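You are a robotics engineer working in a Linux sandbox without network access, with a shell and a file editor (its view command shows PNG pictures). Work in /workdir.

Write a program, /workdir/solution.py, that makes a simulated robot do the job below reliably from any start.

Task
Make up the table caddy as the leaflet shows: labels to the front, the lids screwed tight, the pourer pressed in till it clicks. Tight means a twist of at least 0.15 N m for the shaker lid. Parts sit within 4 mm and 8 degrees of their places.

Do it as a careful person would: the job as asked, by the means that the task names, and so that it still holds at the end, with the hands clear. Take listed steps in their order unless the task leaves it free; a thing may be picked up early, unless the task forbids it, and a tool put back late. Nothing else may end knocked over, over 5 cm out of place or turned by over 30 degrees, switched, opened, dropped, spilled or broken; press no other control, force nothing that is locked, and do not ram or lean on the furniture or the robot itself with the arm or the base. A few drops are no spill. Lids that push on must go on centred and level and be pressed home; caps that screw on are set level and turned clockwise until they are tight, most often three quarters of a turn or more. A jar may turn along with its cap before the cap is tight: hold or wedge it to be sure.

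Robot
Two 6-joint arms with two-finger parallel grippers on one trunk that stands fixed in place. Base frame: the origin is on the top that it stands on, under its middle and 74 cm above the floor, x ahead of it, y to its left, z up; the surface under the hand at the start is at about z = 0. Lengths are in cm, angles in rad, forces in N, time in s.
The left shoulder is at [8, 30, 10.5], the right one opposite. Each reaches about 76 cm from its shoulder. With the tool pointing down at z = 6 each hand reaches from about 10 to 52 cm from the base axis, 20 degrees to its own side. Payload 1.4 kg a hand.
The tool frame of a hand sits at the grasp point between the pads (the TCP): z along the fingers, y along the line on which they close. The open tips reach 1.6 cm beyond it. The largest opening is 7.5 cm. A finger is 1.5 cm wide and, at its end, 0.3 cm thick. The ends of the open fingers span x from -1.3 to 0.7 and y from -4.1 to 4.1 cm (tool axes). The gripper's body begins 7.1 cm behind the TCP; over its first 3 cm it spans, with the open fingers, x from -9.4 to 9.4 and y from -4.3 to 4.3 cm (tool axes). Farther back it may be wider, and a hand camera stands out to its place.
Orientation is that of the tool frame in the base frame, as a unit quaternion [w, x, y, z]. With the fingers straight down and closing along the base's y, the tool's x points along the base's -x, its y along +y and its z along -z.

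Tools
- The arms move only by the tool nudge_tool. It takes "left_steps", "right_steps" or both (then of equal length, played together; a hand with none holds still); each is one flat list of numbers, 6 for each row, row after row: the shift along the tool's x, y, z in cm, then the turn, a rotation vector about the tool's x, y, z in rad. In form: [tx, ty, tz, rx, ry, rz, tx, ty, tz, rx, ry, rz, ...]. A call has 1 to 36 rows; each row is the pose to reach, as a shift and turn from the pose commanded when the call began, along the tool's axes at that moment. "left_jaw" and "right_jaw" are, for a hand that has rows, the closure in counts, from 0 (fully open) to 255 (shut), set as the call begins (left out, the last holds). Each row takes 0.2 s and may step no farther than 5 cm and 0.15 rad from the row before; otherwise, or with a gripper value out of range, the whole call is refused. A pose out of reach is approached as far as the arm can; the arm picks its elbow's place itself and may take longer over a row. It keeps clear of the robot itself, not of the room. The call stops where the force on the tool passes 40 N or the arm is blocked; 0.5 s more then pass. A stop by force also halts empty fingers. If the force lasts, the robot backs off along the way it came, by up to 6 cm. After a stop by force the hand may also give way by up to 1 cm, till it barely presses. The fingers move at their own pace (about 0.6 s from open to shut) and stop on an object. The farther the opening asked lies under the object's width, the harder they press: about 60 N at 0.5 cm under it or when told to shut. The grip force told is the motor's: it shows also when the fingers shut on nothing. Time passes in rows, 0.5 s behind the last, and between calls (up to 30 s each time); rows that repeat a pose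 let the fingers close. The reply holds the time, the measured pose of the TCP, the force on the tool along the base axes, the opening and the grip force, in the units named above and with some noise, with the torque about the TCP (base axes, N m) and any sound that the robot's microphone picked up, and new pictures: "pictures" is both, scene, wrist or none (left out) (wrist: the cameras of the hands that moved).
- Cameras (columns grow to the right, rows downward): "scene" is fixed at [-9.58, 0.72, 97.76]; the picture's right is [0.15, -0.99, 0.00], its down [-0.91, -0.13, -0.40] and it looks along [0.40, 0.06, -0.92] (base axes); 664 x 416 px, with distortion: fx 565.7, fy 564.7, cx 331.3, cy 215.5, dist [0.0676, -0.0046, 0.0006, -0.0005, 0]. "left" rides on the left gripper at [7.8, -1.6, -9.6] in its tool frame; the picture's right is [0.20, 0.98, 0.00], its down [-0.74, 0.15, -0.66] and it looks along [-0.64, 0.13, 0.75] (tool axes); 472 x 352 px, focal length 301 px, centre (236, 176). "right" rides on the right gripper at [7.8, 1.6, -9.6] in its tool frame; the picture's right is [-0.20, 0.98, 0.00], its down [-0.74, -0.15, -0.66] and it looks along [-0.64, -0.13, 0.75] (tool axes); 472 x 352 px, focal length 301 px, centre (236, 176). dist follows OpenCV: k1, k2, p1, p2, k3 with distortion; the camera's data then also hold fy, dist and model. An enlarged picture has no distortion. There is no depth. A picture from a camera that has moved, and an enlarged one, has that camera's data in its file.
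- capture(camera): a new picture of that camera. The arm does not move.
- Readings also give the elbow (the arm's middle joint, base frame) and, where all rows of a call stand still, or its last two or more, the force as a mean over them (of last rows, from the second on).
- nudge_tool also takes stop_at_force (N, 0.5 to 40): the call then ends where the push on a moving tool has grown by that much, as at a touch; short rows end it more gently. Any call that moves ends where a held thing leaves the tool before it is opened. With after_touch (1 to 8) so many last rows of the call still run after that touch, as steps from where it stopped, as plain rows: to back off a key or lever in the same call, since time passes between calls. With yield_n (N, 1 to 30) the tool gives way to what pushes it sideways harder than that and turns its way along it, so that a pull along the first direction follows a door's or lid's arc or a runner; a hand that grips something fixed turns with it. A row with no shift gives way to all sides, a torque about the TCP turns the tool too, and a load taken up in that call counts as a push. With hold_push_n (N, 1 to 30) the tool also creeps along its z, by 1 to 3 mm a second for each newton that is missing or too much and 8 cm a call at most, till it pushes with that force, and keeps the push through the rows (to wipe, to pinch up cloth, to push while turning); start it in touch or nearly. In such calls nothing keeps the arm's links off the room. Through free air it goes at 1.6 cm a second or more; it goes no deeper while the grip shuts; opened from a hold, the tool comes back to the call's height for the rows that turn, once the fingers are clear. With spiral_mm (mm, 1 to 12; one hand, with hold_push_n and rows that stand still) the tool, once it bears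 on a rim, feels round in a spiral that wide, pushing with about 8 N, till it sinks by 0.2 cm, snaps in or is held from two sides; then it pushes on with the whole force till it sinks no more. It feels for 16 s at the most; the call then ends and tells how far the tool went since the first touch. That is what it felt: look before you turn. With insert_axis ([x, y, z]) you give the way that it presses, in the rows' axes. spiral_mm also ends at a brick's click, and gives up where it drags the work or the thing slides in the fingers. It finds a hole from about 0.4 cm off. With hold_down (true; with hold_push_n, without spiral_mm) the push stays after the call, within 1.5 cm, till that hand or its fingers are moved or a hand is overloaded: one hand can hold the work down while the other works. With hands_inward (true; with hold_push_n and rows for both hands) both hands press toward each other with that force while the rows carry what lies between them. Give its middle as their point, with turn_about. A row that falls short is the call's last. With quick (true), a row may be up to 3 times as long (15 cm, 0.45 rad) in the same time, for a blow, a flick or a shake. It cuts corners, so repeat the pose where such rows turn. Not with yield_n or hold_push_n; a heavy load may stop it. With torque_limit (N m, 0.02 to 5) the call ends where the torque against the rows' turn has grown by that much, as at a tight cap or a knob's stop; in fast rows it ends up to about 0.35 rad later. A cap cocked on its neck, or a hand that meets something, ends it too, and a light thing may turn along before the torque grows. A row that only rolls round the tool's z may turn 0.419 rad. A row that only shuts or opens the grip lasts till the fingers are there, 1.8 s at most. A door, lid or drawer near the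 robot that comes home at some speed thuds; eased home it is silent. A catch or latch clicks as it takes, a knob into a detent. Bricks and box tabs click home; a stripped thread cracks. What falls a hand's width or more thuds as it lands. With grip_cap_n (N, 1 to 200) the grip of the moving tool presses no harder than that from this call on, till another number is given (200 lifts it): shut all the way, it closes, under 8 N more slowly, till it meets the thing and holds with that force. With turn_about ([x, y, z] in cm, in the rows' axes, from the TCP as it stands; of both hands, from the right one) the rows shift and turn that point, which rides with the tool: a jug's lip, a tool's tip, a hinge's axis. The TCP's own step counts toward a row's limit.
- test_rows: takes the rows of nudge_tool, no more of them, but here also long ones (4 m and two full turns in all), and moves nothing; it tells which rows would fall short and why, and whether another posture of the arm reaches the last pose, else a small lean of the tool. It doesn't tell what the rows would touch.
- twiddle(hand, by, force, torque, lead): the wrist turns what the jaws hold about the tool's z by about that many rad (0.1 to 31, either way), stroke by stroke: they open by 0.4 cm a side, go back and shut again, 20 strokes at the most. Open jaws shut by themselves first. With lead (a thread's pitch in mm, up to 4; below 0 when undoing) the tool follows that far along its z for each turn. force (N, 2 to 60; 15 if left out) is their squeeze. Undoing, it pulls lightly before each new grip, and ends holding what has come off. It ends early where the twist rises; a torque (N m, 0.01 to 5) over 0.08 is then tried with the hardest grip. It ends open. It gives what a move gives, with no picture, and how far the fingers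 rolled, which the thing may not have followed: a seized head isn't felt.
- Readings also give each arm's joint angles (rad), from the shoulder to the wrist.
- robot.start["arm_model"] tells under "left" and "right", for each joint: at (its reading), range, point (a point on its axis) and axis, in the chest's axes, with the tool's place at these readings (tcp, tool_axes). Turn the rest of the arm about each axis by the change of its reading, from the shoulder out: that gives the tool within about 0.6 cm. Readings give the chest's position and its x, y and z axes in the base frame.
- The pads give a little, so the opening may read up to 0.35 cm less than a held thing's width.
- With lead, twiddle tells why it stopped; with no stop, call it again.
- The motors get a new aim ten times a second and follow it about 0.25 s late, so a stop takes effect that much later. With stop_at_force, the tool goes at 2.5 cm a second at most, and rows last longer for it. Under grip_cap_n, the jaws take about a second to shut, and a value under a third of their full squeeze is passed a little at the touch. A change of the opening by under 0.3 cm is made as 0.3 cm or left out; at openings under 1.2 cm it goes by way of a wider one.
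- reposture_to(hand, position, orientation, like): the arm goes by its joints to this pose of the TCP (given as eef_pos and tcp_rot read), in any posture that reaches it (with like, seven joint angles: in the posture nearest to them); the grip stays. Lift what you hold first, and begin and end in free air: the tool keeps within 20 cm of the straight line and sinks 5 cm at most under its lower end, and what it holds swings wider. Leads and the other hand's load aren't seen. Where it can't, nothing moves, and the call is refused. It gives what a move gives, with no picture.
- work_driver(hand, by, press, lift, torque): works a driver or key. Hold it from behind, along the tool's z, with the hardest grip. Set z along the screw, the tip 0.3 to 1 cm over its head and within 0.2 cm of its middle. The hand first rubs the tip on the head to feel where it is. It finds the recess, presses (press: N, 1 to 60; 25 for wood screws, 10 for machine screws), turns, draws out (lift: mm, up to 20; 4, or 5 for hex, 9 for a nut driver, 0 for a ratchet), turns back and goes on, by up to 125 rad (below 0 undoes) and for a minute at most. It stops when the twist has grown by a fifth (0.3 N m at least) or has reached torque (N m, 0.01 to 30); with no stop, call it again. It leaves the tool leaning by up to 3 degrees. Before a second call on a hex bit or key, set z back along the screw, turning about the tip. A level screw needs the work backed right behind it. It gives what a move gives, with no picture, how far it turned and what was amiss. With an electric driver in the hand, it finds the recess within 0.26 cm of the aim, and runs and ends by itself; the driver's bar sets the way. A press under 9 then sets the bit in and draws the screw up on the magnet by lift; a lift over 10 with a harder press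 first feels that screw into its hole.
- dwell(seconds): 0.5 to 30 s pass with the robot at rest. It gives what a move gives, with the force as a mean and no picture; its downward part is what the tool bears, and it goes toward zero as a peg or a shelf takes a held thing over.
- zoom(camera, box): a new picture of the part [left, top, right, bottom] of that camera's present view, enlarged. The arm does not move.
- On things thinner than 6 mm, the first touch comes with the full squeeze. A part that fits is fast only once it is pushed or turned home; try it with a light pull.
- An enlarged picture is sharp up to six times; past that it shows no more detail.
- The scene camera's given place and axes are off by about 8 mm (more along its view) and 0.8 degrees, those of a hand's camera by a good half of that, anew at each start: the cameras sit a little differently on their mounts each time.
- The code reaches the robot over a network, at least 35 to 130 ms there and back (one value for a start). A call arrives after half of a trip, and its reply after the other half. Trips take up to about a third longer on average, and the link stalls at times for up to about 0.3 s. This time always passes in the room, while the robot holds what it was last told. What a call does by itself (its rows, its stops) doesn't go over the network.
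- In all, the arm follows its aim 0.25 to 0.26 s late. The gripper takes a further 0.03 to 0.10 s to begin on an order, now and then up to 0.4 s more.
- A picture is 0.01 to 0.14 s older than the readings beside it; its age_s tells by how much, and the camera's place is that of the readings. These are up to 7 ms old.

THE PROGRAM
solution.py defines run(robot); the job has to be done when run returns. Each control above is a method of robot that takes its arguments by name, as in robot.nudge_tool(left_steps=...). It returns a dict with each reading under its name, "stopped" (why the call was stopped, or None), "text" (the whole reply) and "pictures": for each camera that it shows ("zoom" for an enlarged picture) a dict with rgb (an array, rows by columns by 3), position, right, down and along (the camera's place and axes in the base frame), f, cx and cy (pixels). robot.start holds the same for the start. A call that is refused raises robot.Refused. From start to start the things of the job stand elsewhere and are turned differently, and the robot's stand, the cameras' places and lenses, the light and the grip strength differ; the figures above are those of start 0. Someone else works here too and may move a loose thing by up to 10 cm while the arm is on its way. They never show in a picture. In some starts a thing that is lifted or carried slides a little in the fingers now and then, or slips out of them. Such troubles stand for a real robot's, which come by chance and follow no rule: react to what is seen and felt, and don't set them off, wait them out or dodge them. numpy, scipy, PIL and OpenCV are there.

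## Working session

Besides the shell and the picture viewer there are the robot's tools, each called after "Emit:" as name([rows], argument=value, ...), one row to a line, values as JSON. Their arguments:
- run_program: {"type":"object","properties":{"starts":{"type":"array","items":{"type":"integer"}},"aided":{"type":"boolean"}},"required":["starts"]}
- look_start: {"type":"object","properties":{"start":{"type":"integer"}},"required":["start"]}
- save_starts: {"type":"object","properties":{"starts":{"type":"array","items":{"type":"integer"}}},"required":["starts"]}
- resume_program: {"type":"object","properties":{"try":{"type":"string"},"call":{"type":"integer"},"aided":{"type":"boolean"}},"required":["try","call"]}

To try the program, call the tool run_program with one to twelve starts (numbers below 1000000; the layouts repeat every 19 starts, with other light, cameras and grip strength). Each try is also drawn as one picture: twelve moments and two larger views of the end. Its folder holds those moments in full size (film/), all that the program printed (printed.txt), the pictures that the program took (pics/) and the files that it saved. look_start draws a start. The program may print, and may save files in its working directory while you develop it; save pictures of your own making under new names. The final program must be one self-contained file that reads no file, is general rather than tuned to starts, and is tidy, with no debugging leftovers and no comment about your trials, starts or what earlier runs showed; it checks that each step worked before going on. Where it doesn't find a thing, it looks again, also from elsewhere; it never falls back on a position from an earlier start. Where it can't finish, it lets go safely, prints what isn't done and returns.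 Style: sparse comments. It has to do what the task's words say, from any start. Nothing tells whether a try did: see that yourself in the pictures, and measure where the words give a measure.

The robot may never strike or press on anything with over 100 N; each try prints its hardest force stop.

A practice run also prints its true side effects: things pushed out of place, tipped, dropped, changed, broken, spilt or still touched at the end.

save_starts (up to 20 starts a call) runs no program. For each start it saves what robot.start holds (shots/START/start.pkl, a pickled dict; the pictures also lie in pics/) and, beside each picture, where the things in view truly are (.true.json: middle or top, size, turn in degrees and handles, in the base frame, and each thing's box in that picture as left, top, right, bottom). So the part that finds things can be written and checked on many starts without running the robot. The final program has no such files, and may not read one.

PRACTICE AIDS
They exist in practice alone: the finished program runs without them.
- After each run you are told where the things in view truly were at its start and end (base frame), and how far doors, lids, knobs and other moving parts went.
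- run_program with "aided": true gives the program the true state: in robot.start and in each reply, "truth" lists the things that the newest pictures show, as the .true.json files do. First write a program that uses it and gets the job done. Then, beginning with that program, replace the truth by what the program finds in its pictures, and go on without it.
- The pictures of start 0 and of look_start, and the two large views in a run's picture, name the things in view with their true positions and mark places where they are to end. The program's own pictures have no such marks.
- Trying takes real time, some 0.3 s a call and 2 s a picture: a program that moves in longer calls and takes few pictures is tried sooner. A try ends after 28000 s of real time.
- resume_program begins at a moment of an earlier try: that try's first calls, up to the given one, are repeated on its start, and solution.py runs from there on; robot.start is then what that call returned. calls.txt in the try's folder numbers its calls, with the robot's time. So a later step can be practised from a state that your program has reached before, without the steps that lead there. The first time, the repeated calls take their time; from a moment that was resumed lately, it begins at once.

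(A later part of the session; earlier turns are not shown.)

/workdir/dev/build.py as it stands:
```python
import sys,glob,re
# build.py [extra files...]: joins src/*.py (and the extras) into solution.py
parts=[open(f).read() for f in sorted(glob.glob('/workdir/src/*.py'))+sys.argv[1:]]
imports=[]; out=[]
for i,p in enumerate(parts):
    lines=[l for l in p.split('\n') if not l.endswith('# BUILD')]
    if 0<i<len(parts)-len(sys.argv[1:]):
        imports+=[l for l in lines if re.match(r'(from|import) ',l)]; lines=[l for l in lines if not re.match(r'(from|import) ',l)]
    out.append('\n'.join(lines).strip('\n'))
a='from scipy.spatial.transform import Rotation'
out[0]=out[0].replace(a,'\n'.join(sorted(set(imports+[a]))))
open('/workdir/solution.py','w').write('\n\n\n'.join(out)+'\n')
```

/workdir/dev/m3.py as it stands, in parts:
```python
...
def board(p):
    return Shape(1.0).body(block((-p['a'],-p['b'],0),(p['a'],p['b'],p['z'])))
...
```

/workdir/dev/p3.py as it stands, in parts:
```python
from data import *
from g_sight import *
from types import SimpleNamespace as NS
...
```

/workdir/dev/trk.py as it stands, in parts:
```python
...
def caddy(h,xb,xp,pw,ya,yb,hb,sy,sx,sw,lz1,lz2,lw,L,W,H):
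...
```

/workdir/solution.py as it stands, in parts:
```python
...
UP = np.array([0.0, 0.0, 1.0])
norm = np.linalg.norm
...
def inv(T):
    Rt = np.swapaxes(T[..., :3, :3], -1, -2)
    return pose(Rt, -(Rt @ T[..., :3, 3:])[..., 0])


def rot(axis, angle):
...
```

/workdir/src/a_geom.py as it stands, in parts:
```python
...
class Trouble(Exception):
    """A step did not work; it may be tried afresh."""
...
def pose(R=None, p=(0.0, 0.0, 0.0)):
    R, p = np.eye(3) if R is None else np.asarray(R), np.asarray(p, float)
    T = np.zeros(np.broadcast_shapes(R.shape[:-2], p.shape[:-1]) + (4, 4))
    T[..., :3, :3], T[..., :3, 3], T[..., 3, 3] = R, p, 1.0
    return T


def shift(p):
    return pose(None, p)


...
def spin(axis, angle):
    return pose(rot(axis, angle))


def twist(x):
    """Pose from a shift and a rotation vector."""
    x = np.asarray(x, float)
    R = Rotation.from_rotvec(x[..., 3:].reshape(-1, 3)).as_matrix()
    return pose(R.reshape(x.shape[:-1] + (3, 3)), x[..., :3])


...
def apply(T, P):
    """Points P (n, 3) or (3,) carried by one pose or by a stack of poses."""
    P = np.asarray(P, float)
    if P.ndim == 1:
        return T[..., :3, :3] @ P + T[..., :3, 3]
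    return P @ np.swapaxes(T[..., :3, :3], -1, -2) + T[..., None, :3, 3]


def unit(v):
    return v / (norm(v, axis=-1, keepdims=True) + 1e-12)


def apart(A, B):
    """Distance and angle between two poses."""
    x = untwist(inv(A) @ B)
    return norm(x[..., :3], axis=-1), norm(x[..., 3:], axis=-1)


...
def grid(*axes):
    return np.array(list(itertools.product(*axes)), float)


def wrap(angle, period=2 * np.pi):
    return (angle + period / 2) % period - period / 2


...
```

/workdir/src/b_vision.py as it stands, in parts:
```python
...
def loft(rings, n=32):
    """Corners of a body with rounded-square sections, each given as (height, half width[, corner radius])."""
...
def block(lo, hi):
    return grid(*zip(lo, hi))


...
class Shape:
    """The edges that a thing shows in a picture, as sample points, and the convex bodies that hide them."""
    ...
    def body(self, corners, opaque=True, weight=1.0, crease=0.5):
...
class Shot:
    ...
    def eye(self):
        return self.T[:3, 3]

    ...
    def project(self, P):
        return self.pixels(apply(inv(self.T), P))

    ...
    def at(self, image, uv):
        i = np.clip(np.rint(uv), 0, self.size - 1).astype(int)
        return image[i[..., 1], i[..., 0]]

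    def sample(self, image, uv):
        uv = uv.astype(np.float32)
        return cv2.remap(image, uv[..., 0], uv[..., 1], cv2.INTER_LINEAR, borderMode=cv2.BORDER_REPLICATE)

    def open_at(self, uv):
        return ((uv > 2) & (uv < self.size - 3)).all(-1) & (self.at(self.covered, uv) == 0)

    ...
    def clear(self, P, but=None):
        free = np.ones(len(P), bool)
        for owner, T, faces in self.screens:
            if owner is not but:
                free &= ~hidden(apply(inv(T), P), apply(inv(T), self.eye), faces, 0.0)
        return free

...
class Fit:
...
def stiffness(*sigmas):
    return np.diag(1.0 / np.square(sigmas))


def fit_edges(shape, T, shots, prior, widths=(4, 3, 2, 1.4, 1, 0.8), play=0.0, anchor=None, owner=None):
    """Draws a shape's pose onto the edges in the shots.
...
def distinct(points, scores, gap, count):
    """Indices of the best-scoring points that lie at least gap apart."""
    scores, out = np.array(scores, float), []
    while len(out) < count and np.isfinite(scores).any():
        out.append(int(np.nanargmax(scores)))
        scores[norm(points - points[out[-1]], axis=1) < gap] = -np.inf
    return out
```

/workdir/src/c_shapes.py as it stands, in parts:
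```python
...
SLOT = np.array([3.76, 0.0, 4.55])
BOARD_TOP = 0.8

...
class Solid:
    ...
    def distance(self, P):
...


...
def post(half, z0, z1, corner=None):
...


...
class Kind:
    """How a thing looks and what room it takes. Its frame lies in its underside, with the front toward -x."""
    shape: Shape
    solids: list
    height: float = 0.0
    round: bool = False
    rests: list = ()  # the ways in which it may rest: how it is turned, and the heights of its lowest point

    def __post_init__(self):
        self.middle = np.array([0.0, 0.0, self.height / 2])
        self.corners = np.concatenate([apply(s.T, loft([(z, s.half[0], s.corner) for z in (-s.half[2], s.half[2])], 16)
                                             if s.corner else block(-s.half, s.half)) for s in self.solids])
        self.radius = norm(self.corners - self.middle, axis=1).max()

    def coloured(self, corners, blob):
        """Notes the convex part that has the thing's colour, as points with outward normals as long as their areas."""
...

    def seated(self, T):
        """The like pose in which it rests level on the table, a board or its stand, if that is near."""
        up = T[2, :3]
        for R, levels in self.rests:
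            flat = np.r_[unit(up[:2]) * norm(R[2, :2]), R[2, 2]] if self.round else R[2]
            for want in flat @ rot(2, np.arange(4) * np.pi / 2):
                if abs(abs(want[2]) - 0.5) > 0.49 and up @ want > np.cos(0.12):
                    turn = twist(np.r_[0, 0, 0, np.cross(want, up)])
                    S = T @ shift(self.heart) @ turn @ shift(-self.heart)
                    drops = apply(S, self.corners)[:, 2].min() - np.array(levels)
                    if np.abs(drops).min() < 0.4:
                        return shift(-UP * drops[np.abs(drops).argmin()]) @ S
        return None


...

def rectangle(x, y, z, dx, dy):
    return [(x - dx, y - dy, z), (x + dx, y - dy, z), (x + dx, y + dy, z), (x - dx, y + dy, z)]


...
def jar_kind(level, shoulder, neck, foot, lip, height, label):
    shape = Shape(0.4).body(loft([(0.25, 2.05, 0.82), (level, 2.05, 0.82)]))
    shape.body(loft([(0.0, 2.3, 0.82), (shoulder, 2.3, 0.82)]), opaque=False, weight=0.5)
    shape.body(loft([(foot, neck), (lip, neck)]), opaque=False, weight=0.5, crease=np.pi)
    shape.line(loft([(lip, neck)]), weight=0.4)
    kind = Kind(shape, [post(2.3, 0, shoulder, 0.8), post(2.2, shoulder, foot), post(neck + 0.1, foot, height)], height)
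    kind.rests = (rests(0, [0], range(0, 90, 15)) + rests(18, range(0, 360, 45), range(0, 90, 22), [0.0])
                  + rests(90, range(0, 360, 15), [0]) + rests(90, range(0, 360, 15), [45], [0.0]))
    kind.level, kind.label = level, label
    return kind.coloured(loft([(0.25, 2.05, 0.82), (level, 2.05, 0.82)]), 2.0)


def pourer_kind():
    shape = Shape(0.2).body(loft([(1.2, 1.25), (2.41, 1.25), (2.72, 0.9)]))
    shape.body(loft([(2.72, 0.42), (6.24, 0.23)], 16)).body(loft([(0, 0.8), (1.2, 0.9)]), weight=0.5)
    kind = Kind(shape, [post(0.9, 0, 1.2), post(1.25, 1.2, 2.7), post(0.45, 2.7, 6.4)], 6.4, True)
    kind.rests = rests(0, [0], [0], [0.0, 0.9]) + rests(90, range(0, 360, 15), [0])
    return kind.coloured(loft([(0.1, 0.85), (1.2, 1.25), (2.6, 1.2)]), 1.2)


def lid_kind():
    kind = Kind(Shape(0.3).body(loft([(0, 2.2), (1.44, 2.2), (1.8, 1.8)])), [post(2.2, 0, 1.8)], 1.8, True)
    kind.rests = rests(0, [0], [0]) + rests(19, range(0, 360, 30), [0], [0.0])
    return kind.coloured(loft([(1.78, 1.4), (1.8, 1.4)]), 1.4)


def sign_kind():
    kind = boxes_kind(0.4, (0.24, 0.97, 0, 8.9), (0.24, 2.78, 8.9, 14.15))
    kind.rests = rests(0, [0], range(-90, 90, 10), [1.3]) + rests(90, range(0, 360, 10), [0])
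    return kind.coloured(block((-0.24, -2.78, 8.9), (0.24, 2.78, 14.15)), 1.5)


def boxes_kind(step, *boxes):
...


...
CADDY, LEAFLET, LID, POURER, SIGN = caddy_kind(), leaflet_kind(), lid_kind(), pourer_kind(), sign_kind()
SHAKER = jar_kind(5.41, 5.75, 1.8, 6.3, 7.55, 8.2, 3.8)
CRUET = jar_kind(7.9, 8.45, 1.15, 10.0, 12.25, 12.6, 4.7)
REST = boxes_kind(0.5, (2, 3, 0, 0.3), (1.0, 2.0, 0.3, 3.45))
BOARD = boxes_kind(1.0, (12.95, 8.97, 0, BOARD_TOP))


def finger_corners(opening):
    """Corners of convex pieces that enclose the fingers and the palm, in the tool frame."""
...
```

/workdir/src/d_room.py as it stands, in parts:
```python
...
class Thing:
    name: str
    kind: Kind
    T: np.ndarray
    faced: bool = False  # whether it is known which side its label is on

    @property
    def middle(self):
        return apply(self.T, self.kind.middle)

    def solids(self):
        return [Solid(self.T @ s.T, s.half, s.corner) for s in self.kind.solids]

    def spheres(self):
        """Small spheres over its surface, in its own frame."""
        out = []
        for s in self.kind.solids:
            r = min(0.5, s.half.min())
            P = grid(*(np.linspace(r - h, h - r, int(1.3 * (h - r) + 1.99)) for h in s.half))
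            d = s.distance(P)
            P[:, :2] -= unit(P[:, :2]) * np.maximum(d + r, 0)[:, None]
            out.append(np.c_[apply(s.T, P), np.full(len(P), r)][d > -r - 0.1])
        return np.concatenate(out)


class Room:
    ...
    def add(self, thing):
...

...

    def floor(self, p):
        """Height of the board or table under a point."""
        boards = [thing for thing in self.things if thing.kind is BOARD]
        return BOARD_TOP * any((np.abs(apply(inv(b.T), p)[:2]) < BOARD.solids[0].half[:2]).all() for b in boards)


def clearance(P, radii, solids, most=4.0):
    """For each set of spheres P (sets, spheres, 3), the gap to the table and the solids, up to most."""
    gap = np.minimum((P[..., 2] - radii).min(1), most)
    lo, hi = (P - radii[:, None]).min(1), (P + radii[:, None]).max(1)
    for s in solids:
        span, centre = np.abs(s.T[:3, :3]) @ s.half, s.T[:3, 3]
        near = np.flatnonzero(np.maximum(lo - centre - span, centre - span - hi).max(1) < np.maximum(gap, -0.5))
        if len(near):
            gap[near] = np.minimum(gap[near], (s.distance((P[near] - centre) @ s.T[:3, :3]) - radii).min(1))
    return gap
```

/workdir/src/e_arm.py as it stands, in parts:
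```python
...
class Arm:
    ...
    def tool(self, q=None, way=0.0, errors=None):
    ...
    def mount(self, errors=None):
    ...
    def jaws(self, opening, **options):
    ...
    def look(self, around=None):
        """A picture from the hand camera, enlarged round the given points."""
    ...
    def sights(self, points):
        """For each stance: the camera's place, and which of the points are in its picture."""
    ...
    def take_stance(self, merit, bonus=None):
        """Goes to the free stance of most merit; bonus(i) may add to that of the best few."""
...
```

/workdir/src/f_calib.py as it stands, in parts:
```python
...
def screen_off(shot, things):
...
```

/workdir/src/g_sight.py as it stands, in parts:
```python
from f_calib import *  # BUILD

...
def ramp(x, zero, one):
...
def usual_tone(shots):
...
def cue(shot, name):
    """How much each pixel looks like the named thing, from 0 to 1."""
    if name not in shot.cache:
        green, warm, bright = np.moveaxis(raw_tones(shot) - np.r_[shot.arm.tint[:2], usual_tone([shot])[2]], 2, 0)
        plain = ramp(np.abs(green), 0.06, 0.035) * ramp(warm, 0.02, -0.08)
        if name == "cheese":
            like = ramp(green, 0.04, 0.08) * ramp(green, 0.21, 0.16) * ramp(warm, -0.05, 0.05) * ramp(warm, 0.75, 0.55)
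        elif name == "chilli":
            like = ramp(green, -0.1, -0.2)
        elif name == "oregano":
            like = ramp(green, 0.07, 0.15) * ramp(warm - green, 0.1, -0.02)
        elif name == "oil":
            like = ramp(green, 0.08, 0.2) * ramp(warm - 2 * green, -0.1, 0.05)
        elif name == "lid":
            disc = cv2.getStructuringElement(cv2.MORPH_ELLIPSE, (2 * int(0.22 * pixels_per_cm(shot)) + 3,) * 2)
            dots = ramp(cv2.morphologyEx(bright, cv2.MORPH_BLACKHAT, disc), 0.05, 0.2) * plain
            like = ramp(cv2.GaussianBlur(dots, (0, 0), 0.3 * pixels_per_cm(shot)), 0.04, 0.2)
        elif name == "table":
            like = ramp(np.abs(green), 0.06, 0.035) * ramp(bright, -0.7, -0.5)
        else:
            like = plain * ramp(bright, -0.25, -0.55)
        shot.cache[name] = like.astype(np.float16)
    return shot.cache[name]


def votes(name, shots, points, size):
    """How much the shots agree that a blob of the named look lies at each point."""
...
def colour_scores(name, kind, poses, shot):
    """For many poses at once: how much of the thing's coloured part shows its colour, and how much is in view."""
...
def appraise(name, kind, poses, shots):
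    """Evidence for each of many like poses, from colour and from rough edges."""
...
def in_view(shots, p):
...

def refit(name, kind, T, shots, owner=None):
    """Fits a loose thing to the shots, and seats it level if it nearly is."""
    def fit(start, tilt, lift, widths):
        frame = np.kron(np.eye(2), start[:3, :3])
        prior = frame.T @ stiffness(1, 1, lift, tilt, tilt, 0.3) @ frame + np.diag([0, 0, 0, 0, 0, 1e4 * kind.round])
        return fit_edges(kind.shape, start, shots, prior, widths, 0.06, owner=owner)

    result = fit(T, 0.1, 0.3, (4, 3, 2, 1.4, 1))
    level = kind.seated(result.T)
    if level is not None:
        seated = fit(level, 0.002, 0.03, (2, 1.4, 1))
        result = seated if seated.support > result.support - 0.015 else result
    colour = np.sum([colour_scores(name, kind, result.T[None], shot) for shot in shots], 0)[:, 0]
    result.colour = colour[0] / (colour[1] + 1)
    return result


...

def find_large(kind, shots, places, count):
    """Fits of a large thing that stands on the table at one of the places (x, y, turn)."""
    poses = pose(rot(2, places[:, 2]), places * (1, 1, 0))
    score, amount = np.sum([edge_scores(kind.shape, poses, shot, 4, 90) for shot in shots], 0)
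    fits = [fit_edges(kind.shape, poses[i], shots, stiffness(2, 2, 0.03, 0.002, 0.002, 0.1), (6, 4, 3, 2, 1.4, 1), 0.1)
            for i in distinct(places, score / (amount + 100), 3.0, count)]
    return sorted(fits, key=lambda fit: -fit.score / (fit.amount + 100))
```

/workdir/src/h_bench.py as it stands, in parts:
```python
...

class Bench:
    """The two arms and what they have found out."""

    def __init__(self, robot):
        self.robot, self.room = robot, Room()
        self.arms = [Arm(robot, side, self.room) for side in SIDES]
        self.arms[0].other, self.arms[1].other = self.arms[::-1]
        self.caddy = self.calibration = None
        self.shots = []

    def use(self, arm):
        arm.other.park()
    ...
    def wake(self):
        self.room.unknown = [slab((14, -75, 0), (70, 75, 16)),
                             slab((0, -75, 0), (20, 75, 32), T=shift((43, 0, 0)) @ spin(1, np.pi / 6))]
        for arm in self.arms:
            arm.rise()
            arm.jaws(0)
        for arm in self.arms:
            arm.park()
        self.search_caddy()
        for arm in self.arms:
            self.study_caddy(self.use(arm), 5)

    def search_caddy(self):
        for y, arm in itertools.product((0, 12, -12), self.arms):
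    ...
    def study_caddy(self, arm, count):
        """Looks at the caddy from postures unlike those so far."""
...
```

```bash
cd /workdir && export OMP_NUM_THREADS=1 OPENBLAS_NUM_THREADS=1 && python - <<'E'
import re
p='/workdir/src/c_shapes.py'; s=open(p).read()
a=s.index("    def seated(self, T):"); b=s.index("def rectangle")
s=s[:a]+'''    def seated(self, T, floors):
        """The like pose in which it rests level on one of the floors, if that is near."""
        up = T[2, :3]
        for R, lift in self.rests:
            flat = np.r_[unit(up[:2]) * norm(R[2, :2]), R[2, 2]] if self.round else R[2]
            for want in flat @ rot(2, np.arange(4) * np.pi / 2):
                if abs(abs(want[2]) - 0.5) > 0.49 and up @ want > np.cos(0.12):
                    S = T @ shift(self.heart) @ twist(np.r_[0, 0, 0, np.cross(want, up)]) @ shift(-self.heart)
                    drops = apply(S, self.corners)[:, 2].min() - np.array(floors) - lift
                    if np.abs(drops).min() < 0.5:
                        return shift(-UP * drops[np.abs(drops).argmin()]) @ S
        return None


def rests(tilt, headings, rolls, lift=0.0):
    """Resting turns of a thing tipped by tilt toward each heading and rolled about its own axis; degrees."""
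    return [(rot(2, h) @ rot(1, np.radians(tilt)) @ rot(2, r), lift) for h, r in np.radians(grid(headings, rolls))]


'''+s[b:]
s=s.replace("and the heights of its lowest point","and how high a stand lifts it")
s=s.replace('''rests(18, range(0, 360, 45), range(0, 90, 22), [0.0])
                  + rests(90, range(0, 360, 15), [0]) + rests(90, range(0, 360, 15), [45], [0.0]))''','''rests(18, range(0, 360, 45), range(0, 88, 22))
                  + rests(90, range(0, 360, 15), [0, 45]))''')
s=s.replace("rests(0, [0], [0], [0.0, 0.9])","rests(0, [0], [0], 0.1)").replace("rests(19, range(0, 360, 30), [0], [0.0])","rests(19, range(0, 360, 30), [0])").replace("range(-90, 90, 10), [1.3])","range(-90, 90, 10), 0.5)")
s=s.replace("BOARD = boxes_kind(1.0, (12.95, 8.97, 0, BOARD_TOP))","BOARD = boxes_kind(1.0, (12.95, 8.97, 0, BOARD_TOP))\nCUP = Kind(Shape(0.3).body(loft([(0, 1.24), (1.5, 1.24)])), [post(1.25, 0, 1.5)], 1.5, True)\nCUP_ON_BOARD = (-7.5, -4.5, BOARD_TOP)\nPRINT = {\"cheese\": (2.95, 0.55, -1), \"chilli\": (2.95, 0.72, 1), \"oregano\": (3.0, 0.46, 1), \"oil\": (2.05, 0.95, 1)}")
s=s.replace("BOARD_TOP = 0.8","BOARD_TOP, POCKET_FLOOR = 0.8, 1.0")
open(p,'w').write(s)
p='/workdir/src/d_room.py'; s=open(p).read()
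a=s.index("    def floor(self, p):"); b=s.index("def clearance")
s=s[:a]+'''    def floors(self, p, reach=2.5):
        """Heights of what a thing near a point may stand on."""
        found, table = set(), True
        for thing in self.things:
            if thing.kind in (BOARD, CADDY):
                outside = (np.abs(apply(inv(thing.T), p)[:2]) - thing.kind.solids[0].half[:2]).max()
                table &= outside > -reach
                if outside < reach / 3:
                    found.add(BOARD_TOP if thing.kind is BOARD else POCKET_FLOOR)
        return sorted(found | {0.0} if table else found)


'''+s[b:]
s=s.replace('''    def solids(self):
        return [Solid''','''    @property
    def heart(self):
        return apply(self.T, self.kind.heart)

    @property
    def corners(self):
        return apply(self.T, self.kind.corners)

    def solids(self):
        return [Solid''')
open(p,'w').write(s)
p='/workdir/src/g_sight.py'; s=open(p).read()
a=s.index("def refit(");b=s.index("def find_large")
s=s[:a]+'''def loose_prior(thing, T, slide, lift, tilt, turn):
    frame = np.kron(np.eye(2), T[:3, :3])
    return frame.T @ stiffness(slide, slide, lift, tilt, tilt, turn) @ frame + np.diag([0] * 5 + [1e4 * thing.kind.round])


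def coloured(thing, fit, shots):
    score, amount = np.sum([colour_scores(thing.name, thing.kind, fit.T[None], shot) for shot in shots], 0)[:, 0]
    fit.colour = score / (amount + 1)
    return fit


def refit(thing, T, shots, room):
    """Fits a loose thing to the shots, and seats it level if it nearly is."""
    shape = thing.kind.shape
    fit = fit_edges(shape, T, shots, loose_prior(thing, T, 1, 0.25, 0.1, 0.3), (6, 4, 3, 2, 1.4, 1), 0.05, owner=thing)
    T = thing.kind.seated(fit.T, room.floors(apply(fit.T, thing.kind.middle)))
    if T is not None:
        seated = fit_edges(shape, T, shots, loose_prior(thing, T, 1, 0.02, 0.002, 0.3), (4, 2, 1.4, 1), 0.05, owner=thing)
        fit = seated if seated.support > fit.support - 0.025 else fit
    return coloured(thing, fit, shots)


def merit(fit):
    return fit.score / (fit.amount + 15) + 0.25 * fit.colour


def examine(thing, spot, shots, room, reach=2):
    """The best fit among all the ways in which the thing may rest with its coloured part near a spot."""
    kind, steps, starts, scores = thing.kind, np.arange(-reach, reach + 1) * 0.6, [], []
    for R, lift in kind.rests:
        floors = [0.0] if 0.1 < R[2, 2] < 0.99 else room.floors(spot + R @ (kind.middle - kind.heart))
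        offsets = grid(steps, steps, np.array(floors) + lift - (kind.corners @ R[2]).min())
        poses = pose(R, offsets + (spot - R @ kind.heart) * (1, 1, 0))
        score = appraise(thing.name, kind, poses, shots)
        starts.append(poses[score.argmax()])
        scores.append(score.max())
    starts = np.array(starts)
    picked = set(np.argsort(scores)[-2:]) | set(distinct(starts[:, :3, 2], scores, 0.25, 5))
    return max((refit(thing, starts[i], shots, room) for i in picked), key=merit)


def search(thing, shots, area, room, count=6):
    """The best fit at the likeliest free places within an area (x0, y0, x1, y1)."""
    kind, best = thing.kind, Fit(thing.T)
    heights = np.unique([np.round((kind.heart - kind.corners) @ R[2] + lift + 0.4).max() for R, lift in kind.rests])
    points = grid(np.arange(area[0], area[2], 0.7), np.arange(area[1], area[3], 0.7), heights)
    for solid in room.fixtures + [s for other in room.things if other is not thing and other.kind not in (BOARD, CUP)
                                  for s in other.solids()]:
        points = points[solid.distance(apply(inv(solid.T), points)) > 0.2]
    vote = votes(thing.name, shots, points, kind.blob)
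    for i in distinct(points, vote, 3.5, count):
        if vote[i] > max(0.1, 0.5 * vote.max()) and in_view(shots, points[i]) and merit(best) < 0.78:
            nearest = sorted(in_view(shots, points[i]), key=lambda shot: norm(shot.eye - points[i]) / shot.f)
            best = max(best, examine(thing, points[i], nearest[:5], room), key=merit)
    return best


def word_match(thing, T, shot):
    """How well the front of a jar at T shows its word; None if that side is not in good view."""
    width, height, ink = PRINT[thing.name]
    ys, zs = np.arange(1.9, -1.91, -0.05), thing.kind.label + np.arange(1.1, -1.11, -0.05)
    P = apply(T, grid(zs, ys, [-2.33])[:, ::-1])
    uv, way = shot.project(P), shot.eye - P.mean(0)
    plain = shot.open_at(uv[::9]) & shot.clear(P[::9], thing)
    if -unit(way) @ T[:3, 0] < 0.3 or shot.f / norm(way) < 12 or plain.mean() < 0.9:
        return None
    canvas = cv2.putText(np.zeros((120, 600), np.uint8), thing.name.upper(), (20, 90), cv2.FONT_HERSHEY_SIMPLEX, 2.5, 255, 9)
    x, y, w, h = cv2.boundingRect(canvas)
    word = cv2.resize(np.float32(canvas[y:y + h, x:x + w]), (round(20 * width), round(20 * height)), interpolation=cv2.INTER_AREA)
    word = cv2.GaussianBlur(np.pad(word, ((4, 4), (1, 1))), (0, 0), 1.2)
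    patch = ink * np.log(shot.sample(shot.smooth, uv.reshape(len(zs), len(ys), 2)).mean(2) + 10)
    patch, word = (cv2.GaussianBlur(a, (0, 0), 0.8) - cv2.GaussianBlur(a, (0, 0), 4) for a in (patch, word))
    return float(cv2.matchTemplate(patch, word, cv2.TM_CCOEFF_NORMED).max())


def read_sides(thing, shots):
    """For each side of a jar, the best match with its word; NaN for a side not yet seen."""
    marks = [[word_match(thing, thing.T @ spin(2, k * np.pi / 2), shot) for shot in shots] for k in range(4)]
    return np.array([max((mark for mark in side if mark is not None), default=np.nan) for side in marks])


'''+s[b:]
open(p,'w').write(s)
p='/workdir/src/h_bench.py'; s=open(p).read()
s=s.replace("from f_calib import *","from g_sight import *")
s=s.replace('''        for arm in self.arms:
            self.study_caddy(self.use(arm), 5)
''','''        for arm in self.arms:
            self.study_caddy(self.use(arm), 5)
            arm.tint = usual_tone([shot for shot in self.shots if shot.arm is arm])
            self.survey(arm, 4)
        self.take_stock()
        self.room.unknown = []
        for arm in self.arms[::-1]:
            self.study_caddy(self.use(arm), 4)
            arm.margin = 1.3
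''')
s+='''
    # ------------------------------------------------------------ the parts

    def survey(self, arm, count, points=None):
        """Looks over an arm's side of the table, or the given points, from where they have been seen least."""
        if points is None:
            points = grid(np.arange(16, 62, 5), self.caddy.T[1, 3] + arm.sign * np.arange(8, 56, 5), [3])
        self.use(arm).jaws(0)
        for _ in range(count):
            eyes, seen = arm.sights(points)
            cover = sum((shot.open_at(shot.project(points)) & (norm(points - shot.eye, axis=1) < 50)
                         for shot in self.shots), np.zeros(len(points)))
            worth = (seen * ramp(norm(eyes[:, None] - points, axis=2), 70, 35)) @ 0.45 ** cover / (0.45 ** cover).sum()
            novelty = np.min([norm(eyes - shot.eye, axis=1) for shot in self.shots[-4:]] or [eyes[:, 0]], 0)
            arm.take_stance(4 * worth + 0.03 * np.minimum(novelty, 15))
            self.shots.append(arm.look())

    def take_stock(self):
        for shot in self.shots:
            shot.T = shot.arm.tool(shot.q, shot.way) @ shot.arm.mount()
        x, y = self.caddy.T[:2, 3]
        places = grid(np.arange(x + 16, x + 36), np.arange(y - 30, y + 30), np.arange(-2, 3) * 0.05)
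        self.room.add(Thing("leaflet", LEAFLET, find_large(LEAFLET, self.shots, places, 4)[0].T))
        boards = []
        for sign in (1, -1):
            places = grid(np.arange(x - 7, x + 7, 0.7), y + sign * np.arange(21, 36, 0.7), np.arange(-4, 5) * 0.05)
            boards.append(self.room.add(Thing("board", BOARD, find_large(BOARD, self.shots, places, 3)[0].T)))
        grey = min(boards, key=lambda board: votes("bright", self.shots, apply(board.T, grid((-9, 0, 9), (-5, 5), [1])), 2).mean())
        self.room.add(Thing("cup", CUP, grey.T @ shift(CUP_ON_BOARD)))
        for name, kind in PARTS:
            thing = Thing(name, kind, np.eye(4))
            self.seek(thing, WHOLE_TABLE)
            self.room.add(thing)
            if kind is SIGN and thing.T[2, 2] > 0.9:
                self.room.add(Thing("rest", REST, thing.T @ shift((0, 0, -0.5))))

    def seek(self, thing, area):
        """Finds a thing in the latest pictures, and takes more where they don't show it."""
        for attempt in range(3):
            fit = search(thing, [screen_off(shot, self.room.things) for shot in self.shots], area, self.room)
            print("   seek", thing.name, "%.2f %.2f %.0f %.2f" % (merit(fit), fit.support, fit.amount, fit.colour))  # DEBUG
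            if merit(fit) > 0.62:
                thing.T, thing.faced = fit.T, False
                return
            area = WHOLE_TABLE
            for arm in self.arms:
                self.survey(arm, 2)
        raise Trouble(f"the {thing.name} is not to be found")

    def close_up(self, thing, earlier, unread=()):
        """A near picture of a thing, from a new side; unread are outward normals of faces that are still to be seen."""
        points = apply(thing.T, block(thing.kind.corners.min(0) - 0.5, thing.kind.corners.max(0) + 0.5))
        merits = {}
        for arm in self.arms:
            eyes, seen = arm.sights(np.r_[points, (points + thing.middle) / 2])
            far, way = norm(eyes - thing.middle, axis=1), unit(eyes - thing.middle)
            novelty = np.min([norm(way - unit(shot.eye - thing.middle), axis=1) for shot in earlier] or [far], 0)
            merits[arm] = (4 * seen.mean(1) - 0.04 * np.abs(far - 20) + 1.5 * np.minimum(novelty, 0.9)
                           - 2 * np.abs(way[:, 2] - 0.7) + sum(ramp(way @ n, 0.33, 0.5) for n in unread))
        arm = max(self.arms, key=lambda arm: np.sort(merits[arm])[-20] + 0.02 * arm.sign * thing.middle[1])
        others = screen_off(arm.lens, self.room.things)

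        def in_sight(i):
            others.T = arm.cameras[1][i]
            return 4 * others.clear((points + thing.middle) / 2 + 0.3 * UP, thing).mean()

        self.use(arm).take_stance(merits[arm], in_sight)
        return screen_off(arm.look(points), self.room.things)

    def inspect(self, thing):
        """Looks at a thing from two sides or more, till its pose and the side of its label are sure."""
        shots, unread = [], ()
        for _ in range(7):
            shots.append(self.close_up(thing, shots, unread))
            fit = max(refit(thing, thing.T, shots, self.room), examine(thing, thing.heart, shots, self.room), key=merit)
            print("   inspect", thing.name, len(shots), "%.2f %.2f %.0f %.2f" % (merit(fit), fit.support, fit.amount, fit.colour))  # DEBUG
            self.closeups.append((thing.name, shots[-1]))  # DEBUG
            if merit(fit) < 0.55:
                self.relocate(thing)
                shots = []
                continue
            thing.move_to(fit.T)
            if thing.name in PRINT and not thing.faced:
                unread = self.read_label(thing, shots)
            if len(shots) > 1 and (thing.faced or not len(unread)):
                return

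    def read_label(self, thing, shots):
        """Turns a jar's frame to its label, if that can be told; gives the sides that may still be looked at."""
        marks = read_sides(thing, shots)
        print("   marks", marks)  # DEBUG
        blank = marks < 0.58
        if np.nan_to_num(marks).max() > 0.68 or (blank.sum() == 3 and thing.T[2, 2] < 0.5):
            thing.T, thing.faced = thing.T @ spin(2, np.pi / 2 * np.nan_to_num(marks, nan=0.6).argmax()), True
        normals = -(thing.T[:3, :3] @ rot(2, np.arange(4) * np.pi / 2))[:, :, 0]
        return normals[(~blank | blank.all()) & (normals[:, 2] > -0.5)]

    def relocate(self, thing):
        """Looks round for a thing that is not where it was."""
        self.shots, (x, y, _) = [], thing.middle
        self.survey(self.arms[int(y < 0)], 3, grid(x + np.arange(-12, 13, 4), y + np.arange(-12, 13, 4), [3]))
        self.seek(thing, (x - 15, y - 15, x + 15, y + 15))
'''
s=s.replace('''class Bench:''','''PARTS = [("oil", CRUET), ("oregano", SHAKER), ("chilli", SHAKER), ("cheese", SHAKER), ("lid", LID), ("lid", LID),
         ("lid", LID), ("sign", SIGN), ("pourer", POURER)]
WHOLE_TABLE = (10, -70, 68, 70)


class Bench:''')
s=s.replace("        self.shots = []\n","        self.shots = []\n        self.closeups = []  # DEBUG\n",1)
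open(p,'w').write(s)
p='/workdir/src/g_sight.py'; s=open(p).read()
s=s.replace('''        elif name == "table":''','''        elif name == "bright":
            like = ramp(bright, -0.3, 0.5)
        elif name == "table":''')
open(p,'w').write(s)
p='/workdir/src/d_room.py'; s=open(p).read()
s=s.replace('''    def solids(self):
        return [Solid''','''    def move_to(self, T):
        """Takes on a measured pose, keeping track of its sides as long as it has hardly turned."""
        alike = T @ self.kind.symmetries
        turned = apart(self.T, alike)[1]
        self.T, self.faced = alike[turned.argmin()], self.faced and turned.min() < 0.5

    def solids(self):
        return [Solid''',1)
open(p,'w').write(s)
p='/workdir/src/c_shapes.py'; s=open(p).read()
s=s.replace('''    round: bool = False
''','''    round: bool = False
    sides: int = 2
''').replace('''        self.radius = norm''','''        self.symmetries = spin(2, np.linspace(0, 2 * np.pi, 360 if self.round else self.sides, endpoint=False))
        self.radius = norm''').replace("post(neck + 0.1, foot, height)], height)","post(neck + 0.1, foot, height)], height,\n                sides=4)")
open(p,'w').write(s)
p='/workdir/dev/build.py'; s=open(p).read()
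s=s.replace("if not l.endswith('# BUILD')]","if not l.endswith('# BUILD') and (sys.argv[1:] or not l.endswith('# DEBUG'))]")
open(p,'w').write(s)
E
cat > dev/harness.py <<'E'
import pickle,time as _time,traceback
np.set_printoptions(precision=2,suppress=True,linewidth=200)
FULL={'cheese':'cheese shaker','chilli':'chilli shaker','oregano':'oregano shaker','oil':'oil cruet','lid':'shaker lid','pourer':'oil pourer','sign':'table number sign','rest':'sign rest','leaflet':'caddy leaflet','caddy':'table caddy','board':'parts board'}
class Logged:
    def __init__(s,robot):
        s._r=robot; s.start=robot.start; s.Refused=robot.Refused; s.log=[('start',{},dict(robot.start))]; s.truth=[]; s._t(robot.start)
    def _t(s,r):
        new=[t for t in r.get('truth') or [] if 'size' in t]
        s.truth=[o for o in s.truth if not any(t['name']==o['name'] and ('lid' not in t['name'] or norm(np.subtract(t['centre'],o['centre']))<3) for t in new)]+new
    def __getattr__(s,n):
        def f(**k):
            r=getattr(s._r,n)(**k); s._t(r); s.log.append((n,k,{a:({c:dict(p) for c,p in b.items()} if a=='pictures' else b) for a,b in r.items()}))
            return {a:b for a,b in r.items() if a!='truth'}
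        return f
def versus(th):
    ts=[t for t in ROBOT.truth if th.name in FULL and t['name'].endswith(FULL[th.name])]
    tilt=np.degrees(np.arccos(np.clip(th.T[2,2],-1,1))); own='%s %s t%.0f y%.0f'%(th.name,th.middle.round(1),tilt,np.degrees(np.arctan2(th.T[1,0],th.T[0,0])))
    if not ts: return own
    t=min(ts,key=lambda t:norm(th.middle-t['centre'])); d=th.middle-t['centre']
    yaw=np.degrees(wrap(np.arctan2(th.T[1,0],th.T[0,0])-np.radians(t['yaw']+90),2*np.pi if th.faced else np.pi/2)) if t['tilt']<30 and not th.kind.round else 0
    bad=norm(d[:2] if th.name in('board','caddy') else d)>.4 or abs(tilt-t['tilt'])>4 or abs(yaw)>4
    return '%s%s d%s t%.0f/%d y%.0f%s'%('BAD ' if bad else '',th.name,d.round(2),tilt,t['tilt'],yaw,' faced' if th.faced else '')
def strip(s): return dict(rgb=s.rgb,f=s.f,cx=s.c[0]+.5,cy=s.c[1]+.5,T=s.T,covered=s.covered,side=s.arm.side,tint=s.arm.tint)
_run=run
def run(robot):
    global ROBOT
    ROBOT=R=Logged(robot); t=_time.process_time()
    try: _run(R)
    except Exception: print(traceback.format_exc()[-1500:])
    finally:
        print('calls',len(R.log),'cpu %.0f'%(_time.process_time()-t)); pickle.dump(R.log,open('log.pkl','wb'))
E
cat > dev/x3.py <<'E'
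def run(robot):
    b=Bench(robot); b.wake(); first=list(b.shots); T0=[(t.name,t.T) for t in b.room.things]
    print('; '.join(versus(t) for t in b.room.things))
    try:
        for t in list(b.room.things):
            if t.kind.rests: b.inspect(t); print(versus(t))
    finally: pickle.dump(dict(shots=[strip(s) for s in first],close=[(n,strip(s)) for n,s in b.closeups],truth=ROBOT.truth,first=T0,things=[(t.name,t.T) for t in b.room.things]),open('see.pkl','wb'))
E
python dev/build.py dev/x3.py dev/harness.py && python -c "import solution"
```

```text
(no output)
```

Emit:
run_program(starts=[11,18], aided=true)

```text
start 11: the program ran to its end; ended at 407 s after 144 calls; force stops 1, the hardest at 40 N; side effects: none; picture: runs/011_start11/film.png
truly, at the start (base frame, cm): cheese shaker middle [41.2, 22.3, 4.9], turned -177.0 degrees; chilli shaker middle [40.1, 36.4, 4.7], turned 141.0 degrees; oregano shaker middle [46.3, -23.0, 4.9], turned -22.0 degrees; oil cruet middle [36.1, -50.0, 2.4], turned -77.0 degrees; table number sign middle [35.7, -30.1, 8.4], turned -88.0 degrees; shaker lid middle [30.7, 30.2, 1.7], turned -90.0 degrees; shaker lid middle [28.1, -25.9, 1.7], turned -88.0 degrees; oil pourer middle [28.9, -34.8, 4.1], turned -88.0 degrees; sign rest middle [35.7, -30.1, 2.6], turned -88.0 degrees; white parts board middle [36.7, 26.0, 0.4], turned -90.0 degrees; grey parts board middle [36.2, -30.0, 1.1], turned -88.0 degrees; table caddy middle [37.7, -2.0, 2.5], turned -90.0 degrees; napkin middle [36.1, -57.5, 1.4], its own corners [[40.2, -60.4, 0.1], [35.0, -66.6, 1.7], [25.7, -54.1, 0.1], [46.0, -44.4, 0.1]], 35% lying open; caddy leaflet middle [62.2, -4.9, 13.3], turned -90.0 degrees
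truly, at the end (base frame, cm): cheese shaker middle [41.2, 22.3, 4.9], turned -177.0 degrees; chilli shaker middle [40.1, 36.4, 4.7], turned 141.0 degrees; oregano shaker middle [46.3, -23.0, 4.9], turned -22.0 degrees; oil cruet middle [36.1, -50.0, 2.4], turned -77.0 degrees; table number sign middle [35.3, -30.1, 8.4], turned -88.0 degrees; shaker lid middle [31.8, 21.5, 1.7], turned -123.0 degrees; shaker lid middle [30.7, 30.2, 1.7], turned -90.0 degrees; shaker lid middle [28.1, -25.9, 1.7], turned -88.0 degrees; oil pourer middle [28.9, -34.8, 4.1], turned -88.0 degrees; sign rest middle [35.7, -30.1, 2.6], turned -88.0 degrees; grey parts board middle [36.2, -30.0, 1.1], turned -88.0 degrees; napkin middle [36.1, -57.5, 1.4], its own corners [[40.2, -60.4, 0.1], [35.0, -66.6, 1.7], [25.7, -54.1, 0.1], [46.0, -44.4, 0.1]], 35% lying open; white parts board middle [36.7, 26.0, 0.4], turned -90.0 degrees; garden pizza leaflet middle [56.4, 88.5, 9.3], turned -90.0 degrees
2 0.63
   marks [0.24 0.23  nan 0.9 ]
BAD oil d[-0.1  -0.37 -0.35] t90/90 y0 faced
   inspect oregano 1 0.74 0.63 158 0.64
   marks [ nan  nan 0.14  nan]
   inspect oregano 2 0.75 0.61 301 0.66
   marks [0.08  nan 0.14 0.9 ]
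oregano d[-0.11 -0.06 -0.09] t1/0 y-0 faced
   inspect chilli 1 0.64 0.50 159 0.73
   marks [ nan  nan  nan 0.25]
   inspect chilli 2 0.77 0.60 318 0.80
   marks [0.27  nan  nan 0.27]
   inspect chilli 3 0.80 0.61 477 0.81
   marks [0.26  nan 0.2  0.27]
   inspect chilli 4 0.80 0.61 635 0.80
   marks [0.27  nan 0.2  0.27]
   inspect chilli 5 0.79 0.59 784 0.84
   marks [0.27  nan 0.2  0.27]
   inspect chilli 6 0.79 0.59 943 0.82
   marks [0.28  nan 0.24 0.36]
   inspect chilli 7 0.77 0.59 1101 0.76
   marks [0.28  nan 0.23 0.36]
chilli d[-0.16  0.14 -0.15] t16/16 y-0
   inspect cheese 1 0.78 0.61 159 0.86
   marks [ nan 0.32  nan  nan]
   inspect cheese 2 0.74 0.60 312 0.70
   marks [0.79 0.31  nan 0.12]
cheese d[-0.15  0.02 -0.03] t1/0 y1 faced
   inspect lid 1 0.79 0.73 68 0.77
   inspect lid 2 0.89 0.76 127 0.86
lid d[-0.19 -0.01 -0.17] t1/0 y0
   inspect lid 1 0.80 0.76 53 0.80
   inspect lid 2 0.84 0.69 133 0.86
lid d[-0.14  0.01 -0.04] t0/0 y0
   inspect lid 1 0.68 0.59 68 0.79
   inspect lid 2 0.49 0.36 63 0.81
   seek lid 0.92 0.76 184 0.89
   inspect lid 1 0.82 0.76 74 0.77
   inspect lid 2 0.84 0.69 146 0.86
lid d[-0.23 -0.13 -0.14] t2/0 y0
   inspect sign 1 0.47 0.52 84 0.12
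   seek sign 0.58 0.42 289 0.71
   seek sign 0.73 0.60 191 0.69
Traceback (most recent call last):
  File "solution.py", line 1421, in run
    try: _run(R)
         ~~~~^^^
  File "solution.py", line 1390, in run
    if t.kind.rests: b.inspect(t); print(versus(t))
                     ~~~~~~~~~^^^
  File "solution.py", line 1354, in inspect
    shots.append(self.close_up(thing, shots, unread))
                 ~~~~~~~~~~~~~^^^^^^^^^^^^^^^^^^^^^^
  File "solution.py", line 1347, in close_up
    self.use(arm).take_stance(merits[arm], in_sight)
    ~~~~~~~~~~~~~~~~~~~~~~~~~^^^^^^^^^^^^^^^^^^^^^^^
  File "solution.py", line 965, in take_stance
    self.travel(self.postures[i])
    ~~~~~~~~~~~^^^^^^^^^^^^^^^^^^
  File "solution.py", line 860, in travel
    raise Trouble(f"the {self.side} arm was stopped on its way: {stopped}")
<run_path>.Trouble: the left arm was stopped on its way: stopped in row 14 (left hand): the force on the tool passed its limit at 40 N (the readings are from after the stop); the commanded pose is now the measured one

calls 145 cpu 68

start 18: the program ran to its end; ended at 333 s after 122 calls; force stops 0; side effects: none; picture: runs/011_start18/film.png
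truly, at the start (base frame, cm): cheese shaker middle [48.5, 27.8, 4.9], turned -111.0 degrees; chilli shaker middle [40.8, 46.5, 4.7], turned -42.0 degrees; oregano shaker middle [42.2, -13.5, 4.9], turned 33.0 degrees; oil cruet middle [57.1, -23.2, 3.0], turned 89.0 degrees; table number sign middle [34.6, -20.2, 8.4], turned -88.0 degrees; shaker lid middle [30.2, 31.4, 1.7], turned -88.0 degrees; shaker lid middle [31.5, 43.5, 1.7], turned -147.0 degrees; shaker lid middle [27.0, -16.0, 1.7], turned -88.0 degrees; oil pourer middle [26.5, -23.1, 2.0], turned -80.0 degrees; sign rest middle [34.6, -20.2, 2.6], turned -88.0 degrees; grey parts board middle [35.1, -20.2, 1.1], turned -88.0 degrees; white parts board middle [36.0, 35.9, 0.4], turned -88.0 degrees; napkin middle [36.2, -47.1, 1.6], its own corners [[40.2, -50.3, 0.1], [35.0, -56.2, 1.6], [25.8, -44.1, 0.1], [46.0, -34.5, 0.1]], 34% lying open; table caddy middle [37.7, 8.0, 2.5], turned -90.0 degrees; caddy leaflet middle [63.2, 8.0, 13.3], turned -90.0 degrees
truly, at the end (base frame, cm): cheese shaker middle [48.5, 27.8, 4.9], turned -111.0 degrees; chilli shaker middle [40.8, 46.5, 4.7], turned -42.0 degrees; oregano shaker middle [42.2, -13.5, 4.9], turned 33.0 degrees; oil cruet middle [57.1, -23.2, 3.0], turned 89.0 degrees; table number sign middle [34.6, -20.2, 8.4], turned -88.0 degrees; shaker lid middle [30.2, 31.4, 1.7], turned -88.0 degrees; shaker lid middle [31.5, 43.5, 1.7], turned -147.0 degrees; shaker lid middle [27.0, -16.0, 1.7], turned -88.0 degrees; oil pourer middle [26.5, -23.1, 2.0], turned -80.0 degrees; sign rest middle [34.6, -20.2, 2.6], turned -88.0 degrees; grey parts board middle [35.1, -20.2, 1.1], turned -88.0 degrees; napkin middle [36.2, -47.1, 1.6], its own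 corners [[40.2, -50.3, 0.1], [35.0, -56.2, 1.6], [25.8, -44.1, 0.1], [46.0, -34.5, 0.1]], 34% lying open; table caddy middle [37.7, 8.0, 2.5], turned -90.0 degrees; white parts board middle [36.0, 35.9, 0.4], turned -88.0 degrees
   seek oil 0.77 0.57 636 0.82
   seek oregano 0.73 0.60 510 0.60
   seek chilli 0.71 0.53 389 0.81
   seek cheese 0.80 0.59 692 0.89
   seek lid 0.96 0.77 385 0.89
   seek lid 0.91 0.73 238 0.87
   seek lid 0.90 0.73 213 0.87
   seek sign 0.77 0.65 339 0.61
   seek pourer 0.88 0.71 519 0.78
caddy d[-0.06 -0.03 -0.23] t0/0 y0; BAD leaflet d[-0.6  -0.01 -0.04] t0/0 y-0; board d[-0.16 -0.12 -0.15] t0/0 y0; board d[-0.09 -0.03 -0.77] t0/0 y0; cup [ 27.7 -25.    1.5] t0 y2; BAD oil d[ 0.29  0.12 -0.64] t88/90 y0; oregano d[ 0.19 -0.13 -0.  ] t0/0 y0; BAD chilli d[-0.39 -0.18  0.17] t15/16 y-1; cheese d[ 0.02 -0.   -0.03] t0/0 y0; lid d[-0.08 -0.05 -0.05] t0/0 y0; lid d[-0.13 -0.02 -0.02] t0/0 y0; lid d[-0.13 -0.01 -0.02] t0/0 y0; sign d[ 0.16 -0.08 -0.04] t0/0 y0; rest d[ 0.15 -0.08 -0.09] t0/0 y0; BAD pourer d[ 0.19 -0.05 -0.39] t91/90 y0
   inspect oil 1 0.79 0.64 151 0.80
   marks [nan nan nan nan]
   inspect oil 2 0.74 0.56 322 0.82
   marks [0.2   nan  nan 0.28]
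BAD oil d[ 0.5  -0.03 -0.65] t90/90 y0
   inspect oregano 1 0.72 0.62 130 0.68
   marks [nan nan nan nan]
   inspect oregano 2 0.73 0.61 287 0.60
   marks [ nan 0.2  0.17  nan]
   inspect oregano 3 0.76 0.61 436 0.66
   marks [ nan 0.2  0.17 0.85]
oregano d[ 0.08 -0.04  0.06] t1/0 y0 faced
   inspect chilli 1 0.53 0.39 155 0.70
   seek chilli 0.77 0.60 423 0.75
   inspect chilli 1 0.70 0.56 159 0.73
   marks [nan nan nan 0.9]
   inspect chilli 2 0.70 0.54 318 0.73
chilli d[-0.23  0.08  0.04] t16/16 y-2 faced
   inspect cheese 1 0.68 0.53 159 0.77
   marks [ nan 0.84 0.2   nan]
   inspect cheese 2 0.69 0.52 317 0.76
cheese d[-0.1   0.06 -0.13] t2/0 y0 faced
   inspect lid 1 0.71 0.68 48 0.79
   inspect lid 2 0.80 0.68 93 0.85
lid d[-0.22 -0.14 -0.05] t2/0 y0
   inspect lid 1 0.76 0.73 45 0.84
   inspect lid 2 0.87 0.75 94 0.91
lid d[-0.18 -0.07 -0.09] t1/0 y0
   inspect lid 1 0.77 0.68 68 0.84
   inspect lid 2 0.84 0.68 132 0.91
lid d[-0.17 -0.01 -0.  ] t0/0 y0
   inspect sign 1 0.82 0.77 129 0.50
   inspect sign 2 0.80 0.70 259 0.56
sign d[ 0.16 -0.1  -0.3 ] t1/0 y-0
   inspect pourer 1 0.71 0.60 124 0.70
   inspect pourer 2 0.78 0.63 237 0.75
pourer d[ 0.31 -0.05 -0.15] t91/90 y0
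calls 123 cpu 61
```

```bash
cd /workdir && head -c 2200 runs/011_start11/printed.txt; tail -5 runs/011_start11/calls.txt | cut -c1-300
```

```text
   seek oil 0.77 0.63 290 0.72
   seek oregano 0.81 0.66 735 0.65
   seek chilli 0.82 0.64 210 0.88
   seek cheese 0.79 0.57 634 0.90
   seek lid 0.82 0.66 240 0.79
   seek lid 0.84 0.71 138 0.80
   seek lid 0.83 0.72 103 0.80
   seek sign 0.68 0.52 205 0.81
   seek pourer 0.85 0.68 406 0.78
caddy d[-0.16  0.02 -0.23] t0/0 y0; leaflet d[-0.17 -0.11 -0.07] t0/0 y0; board d[-0.32 -0.09 -0.07] t0/0 y-0; board d[-0.14  0.07 -0.78] t0/0 y0; cup [ 28.8 -34.7   1.5] t0 y2; BAD oil d[-0.36 -0.29 -0.12] t90/90 y0; oregano d[-0.01 -0.11 -0.18] t1/0 y-1; BAD chilli d[-0.38 -0.01  0.36] t19/16 y-0; cheese d[-0.05  0.    0.  ] t0/0 y-0; lid d[-0.03  0.03 -0.38] t1/0 y0; lid d[-0.03  0.03 -0.36] t1/0 y0; lid d[-0.01  0.03 -0.32] t2/0 y0; BAD sign d[ 1.47 91.12 -0.83] t0/0 y31; BAD rest d[ 1.46 91.13 -0.88] t0/0 y31; pourer d[-0.03 -0.06 -0.02] t0/0 y0
   inspect oil 1 0.60 0.48 167 0.65
   marks [0.19  nan  nan  nan]
   inspect oil 2 0.55 0.40 336 0.70
   marks [0.25 0.15  nan  nan]
   inspect oil 3 0.70 0.55 507 0.68
   marks [0.24 0.23  nan  nan]
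   inspect oil 4 0.70 0.56 672 0.63
   marks [0.24 0.23  nan 0.9 ]
BAD oil d[-0.1  -0.37 -0.35] t90/90 y0 faced
   inspect oregano 1 0.74 0.63 158 0.64
   marks [ nan  nan 0.14  nan]
   inspect oregano 2 0.75 0.61 301 0.66
   marks [0.08  nan 0.14 0.9 ]
oregano d[-0.11 -0.06 -0.09] t1/0 y-0 faced
   inspect chilli 1 0.64 0.50 159 0.73
   marks [ nan  nan  nan 0.25]
   inspect chilli 2 0.77 0.60 318 0.80
   marks [0.27  nan  nan 0.27]
   inspect chilli 3 0.80 0.61 477 0.81
   marks [0.26  nan 0.2  0.27]
   inspect chilli 4 0.80 0.61 635 0.80
   marks [0.27  nan 0.2  0.27]
   inspect chilli 5 0.79 0.59 784 0.84
   marks [0.27  nan 0.2  0.27]
   inspect chilli 6 0.79 0.59 943 0.82
   marks [0.28  nan 0.24 0.36]
   inspect chilli 7 0.77 0.59 1101 0.76
   marks [0.28  nan 0.23 0.36]
chilli d[-0.16  0.14 -0.15] t16/16 y-0
   inspect cheese 1 0.78 0.61 159 0.86
   marks [ nan 0.32  nan  nan]
   inspect cheese 2 0.74 0.60 312 0.70
   marks [0.79 0.31  nan 0.12]
cheese d[-0.15  0.02 -0.03] t1/0 y1 faced
   inspect lid 1 0.79 0.73 68 0.77
   inspect lid 2 0.89 0.76 127 0.86
lid d[-0.19 -0.01 -0.17] t1/0 y0
   inspect lid 1 0.80 0.76 53 0.80
140 394.8 s capture
141 398.0 s nudge_tool
142 398.1 s capture
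143 403.4 s nudge_tool
144 406.8 s nudge_tool
```

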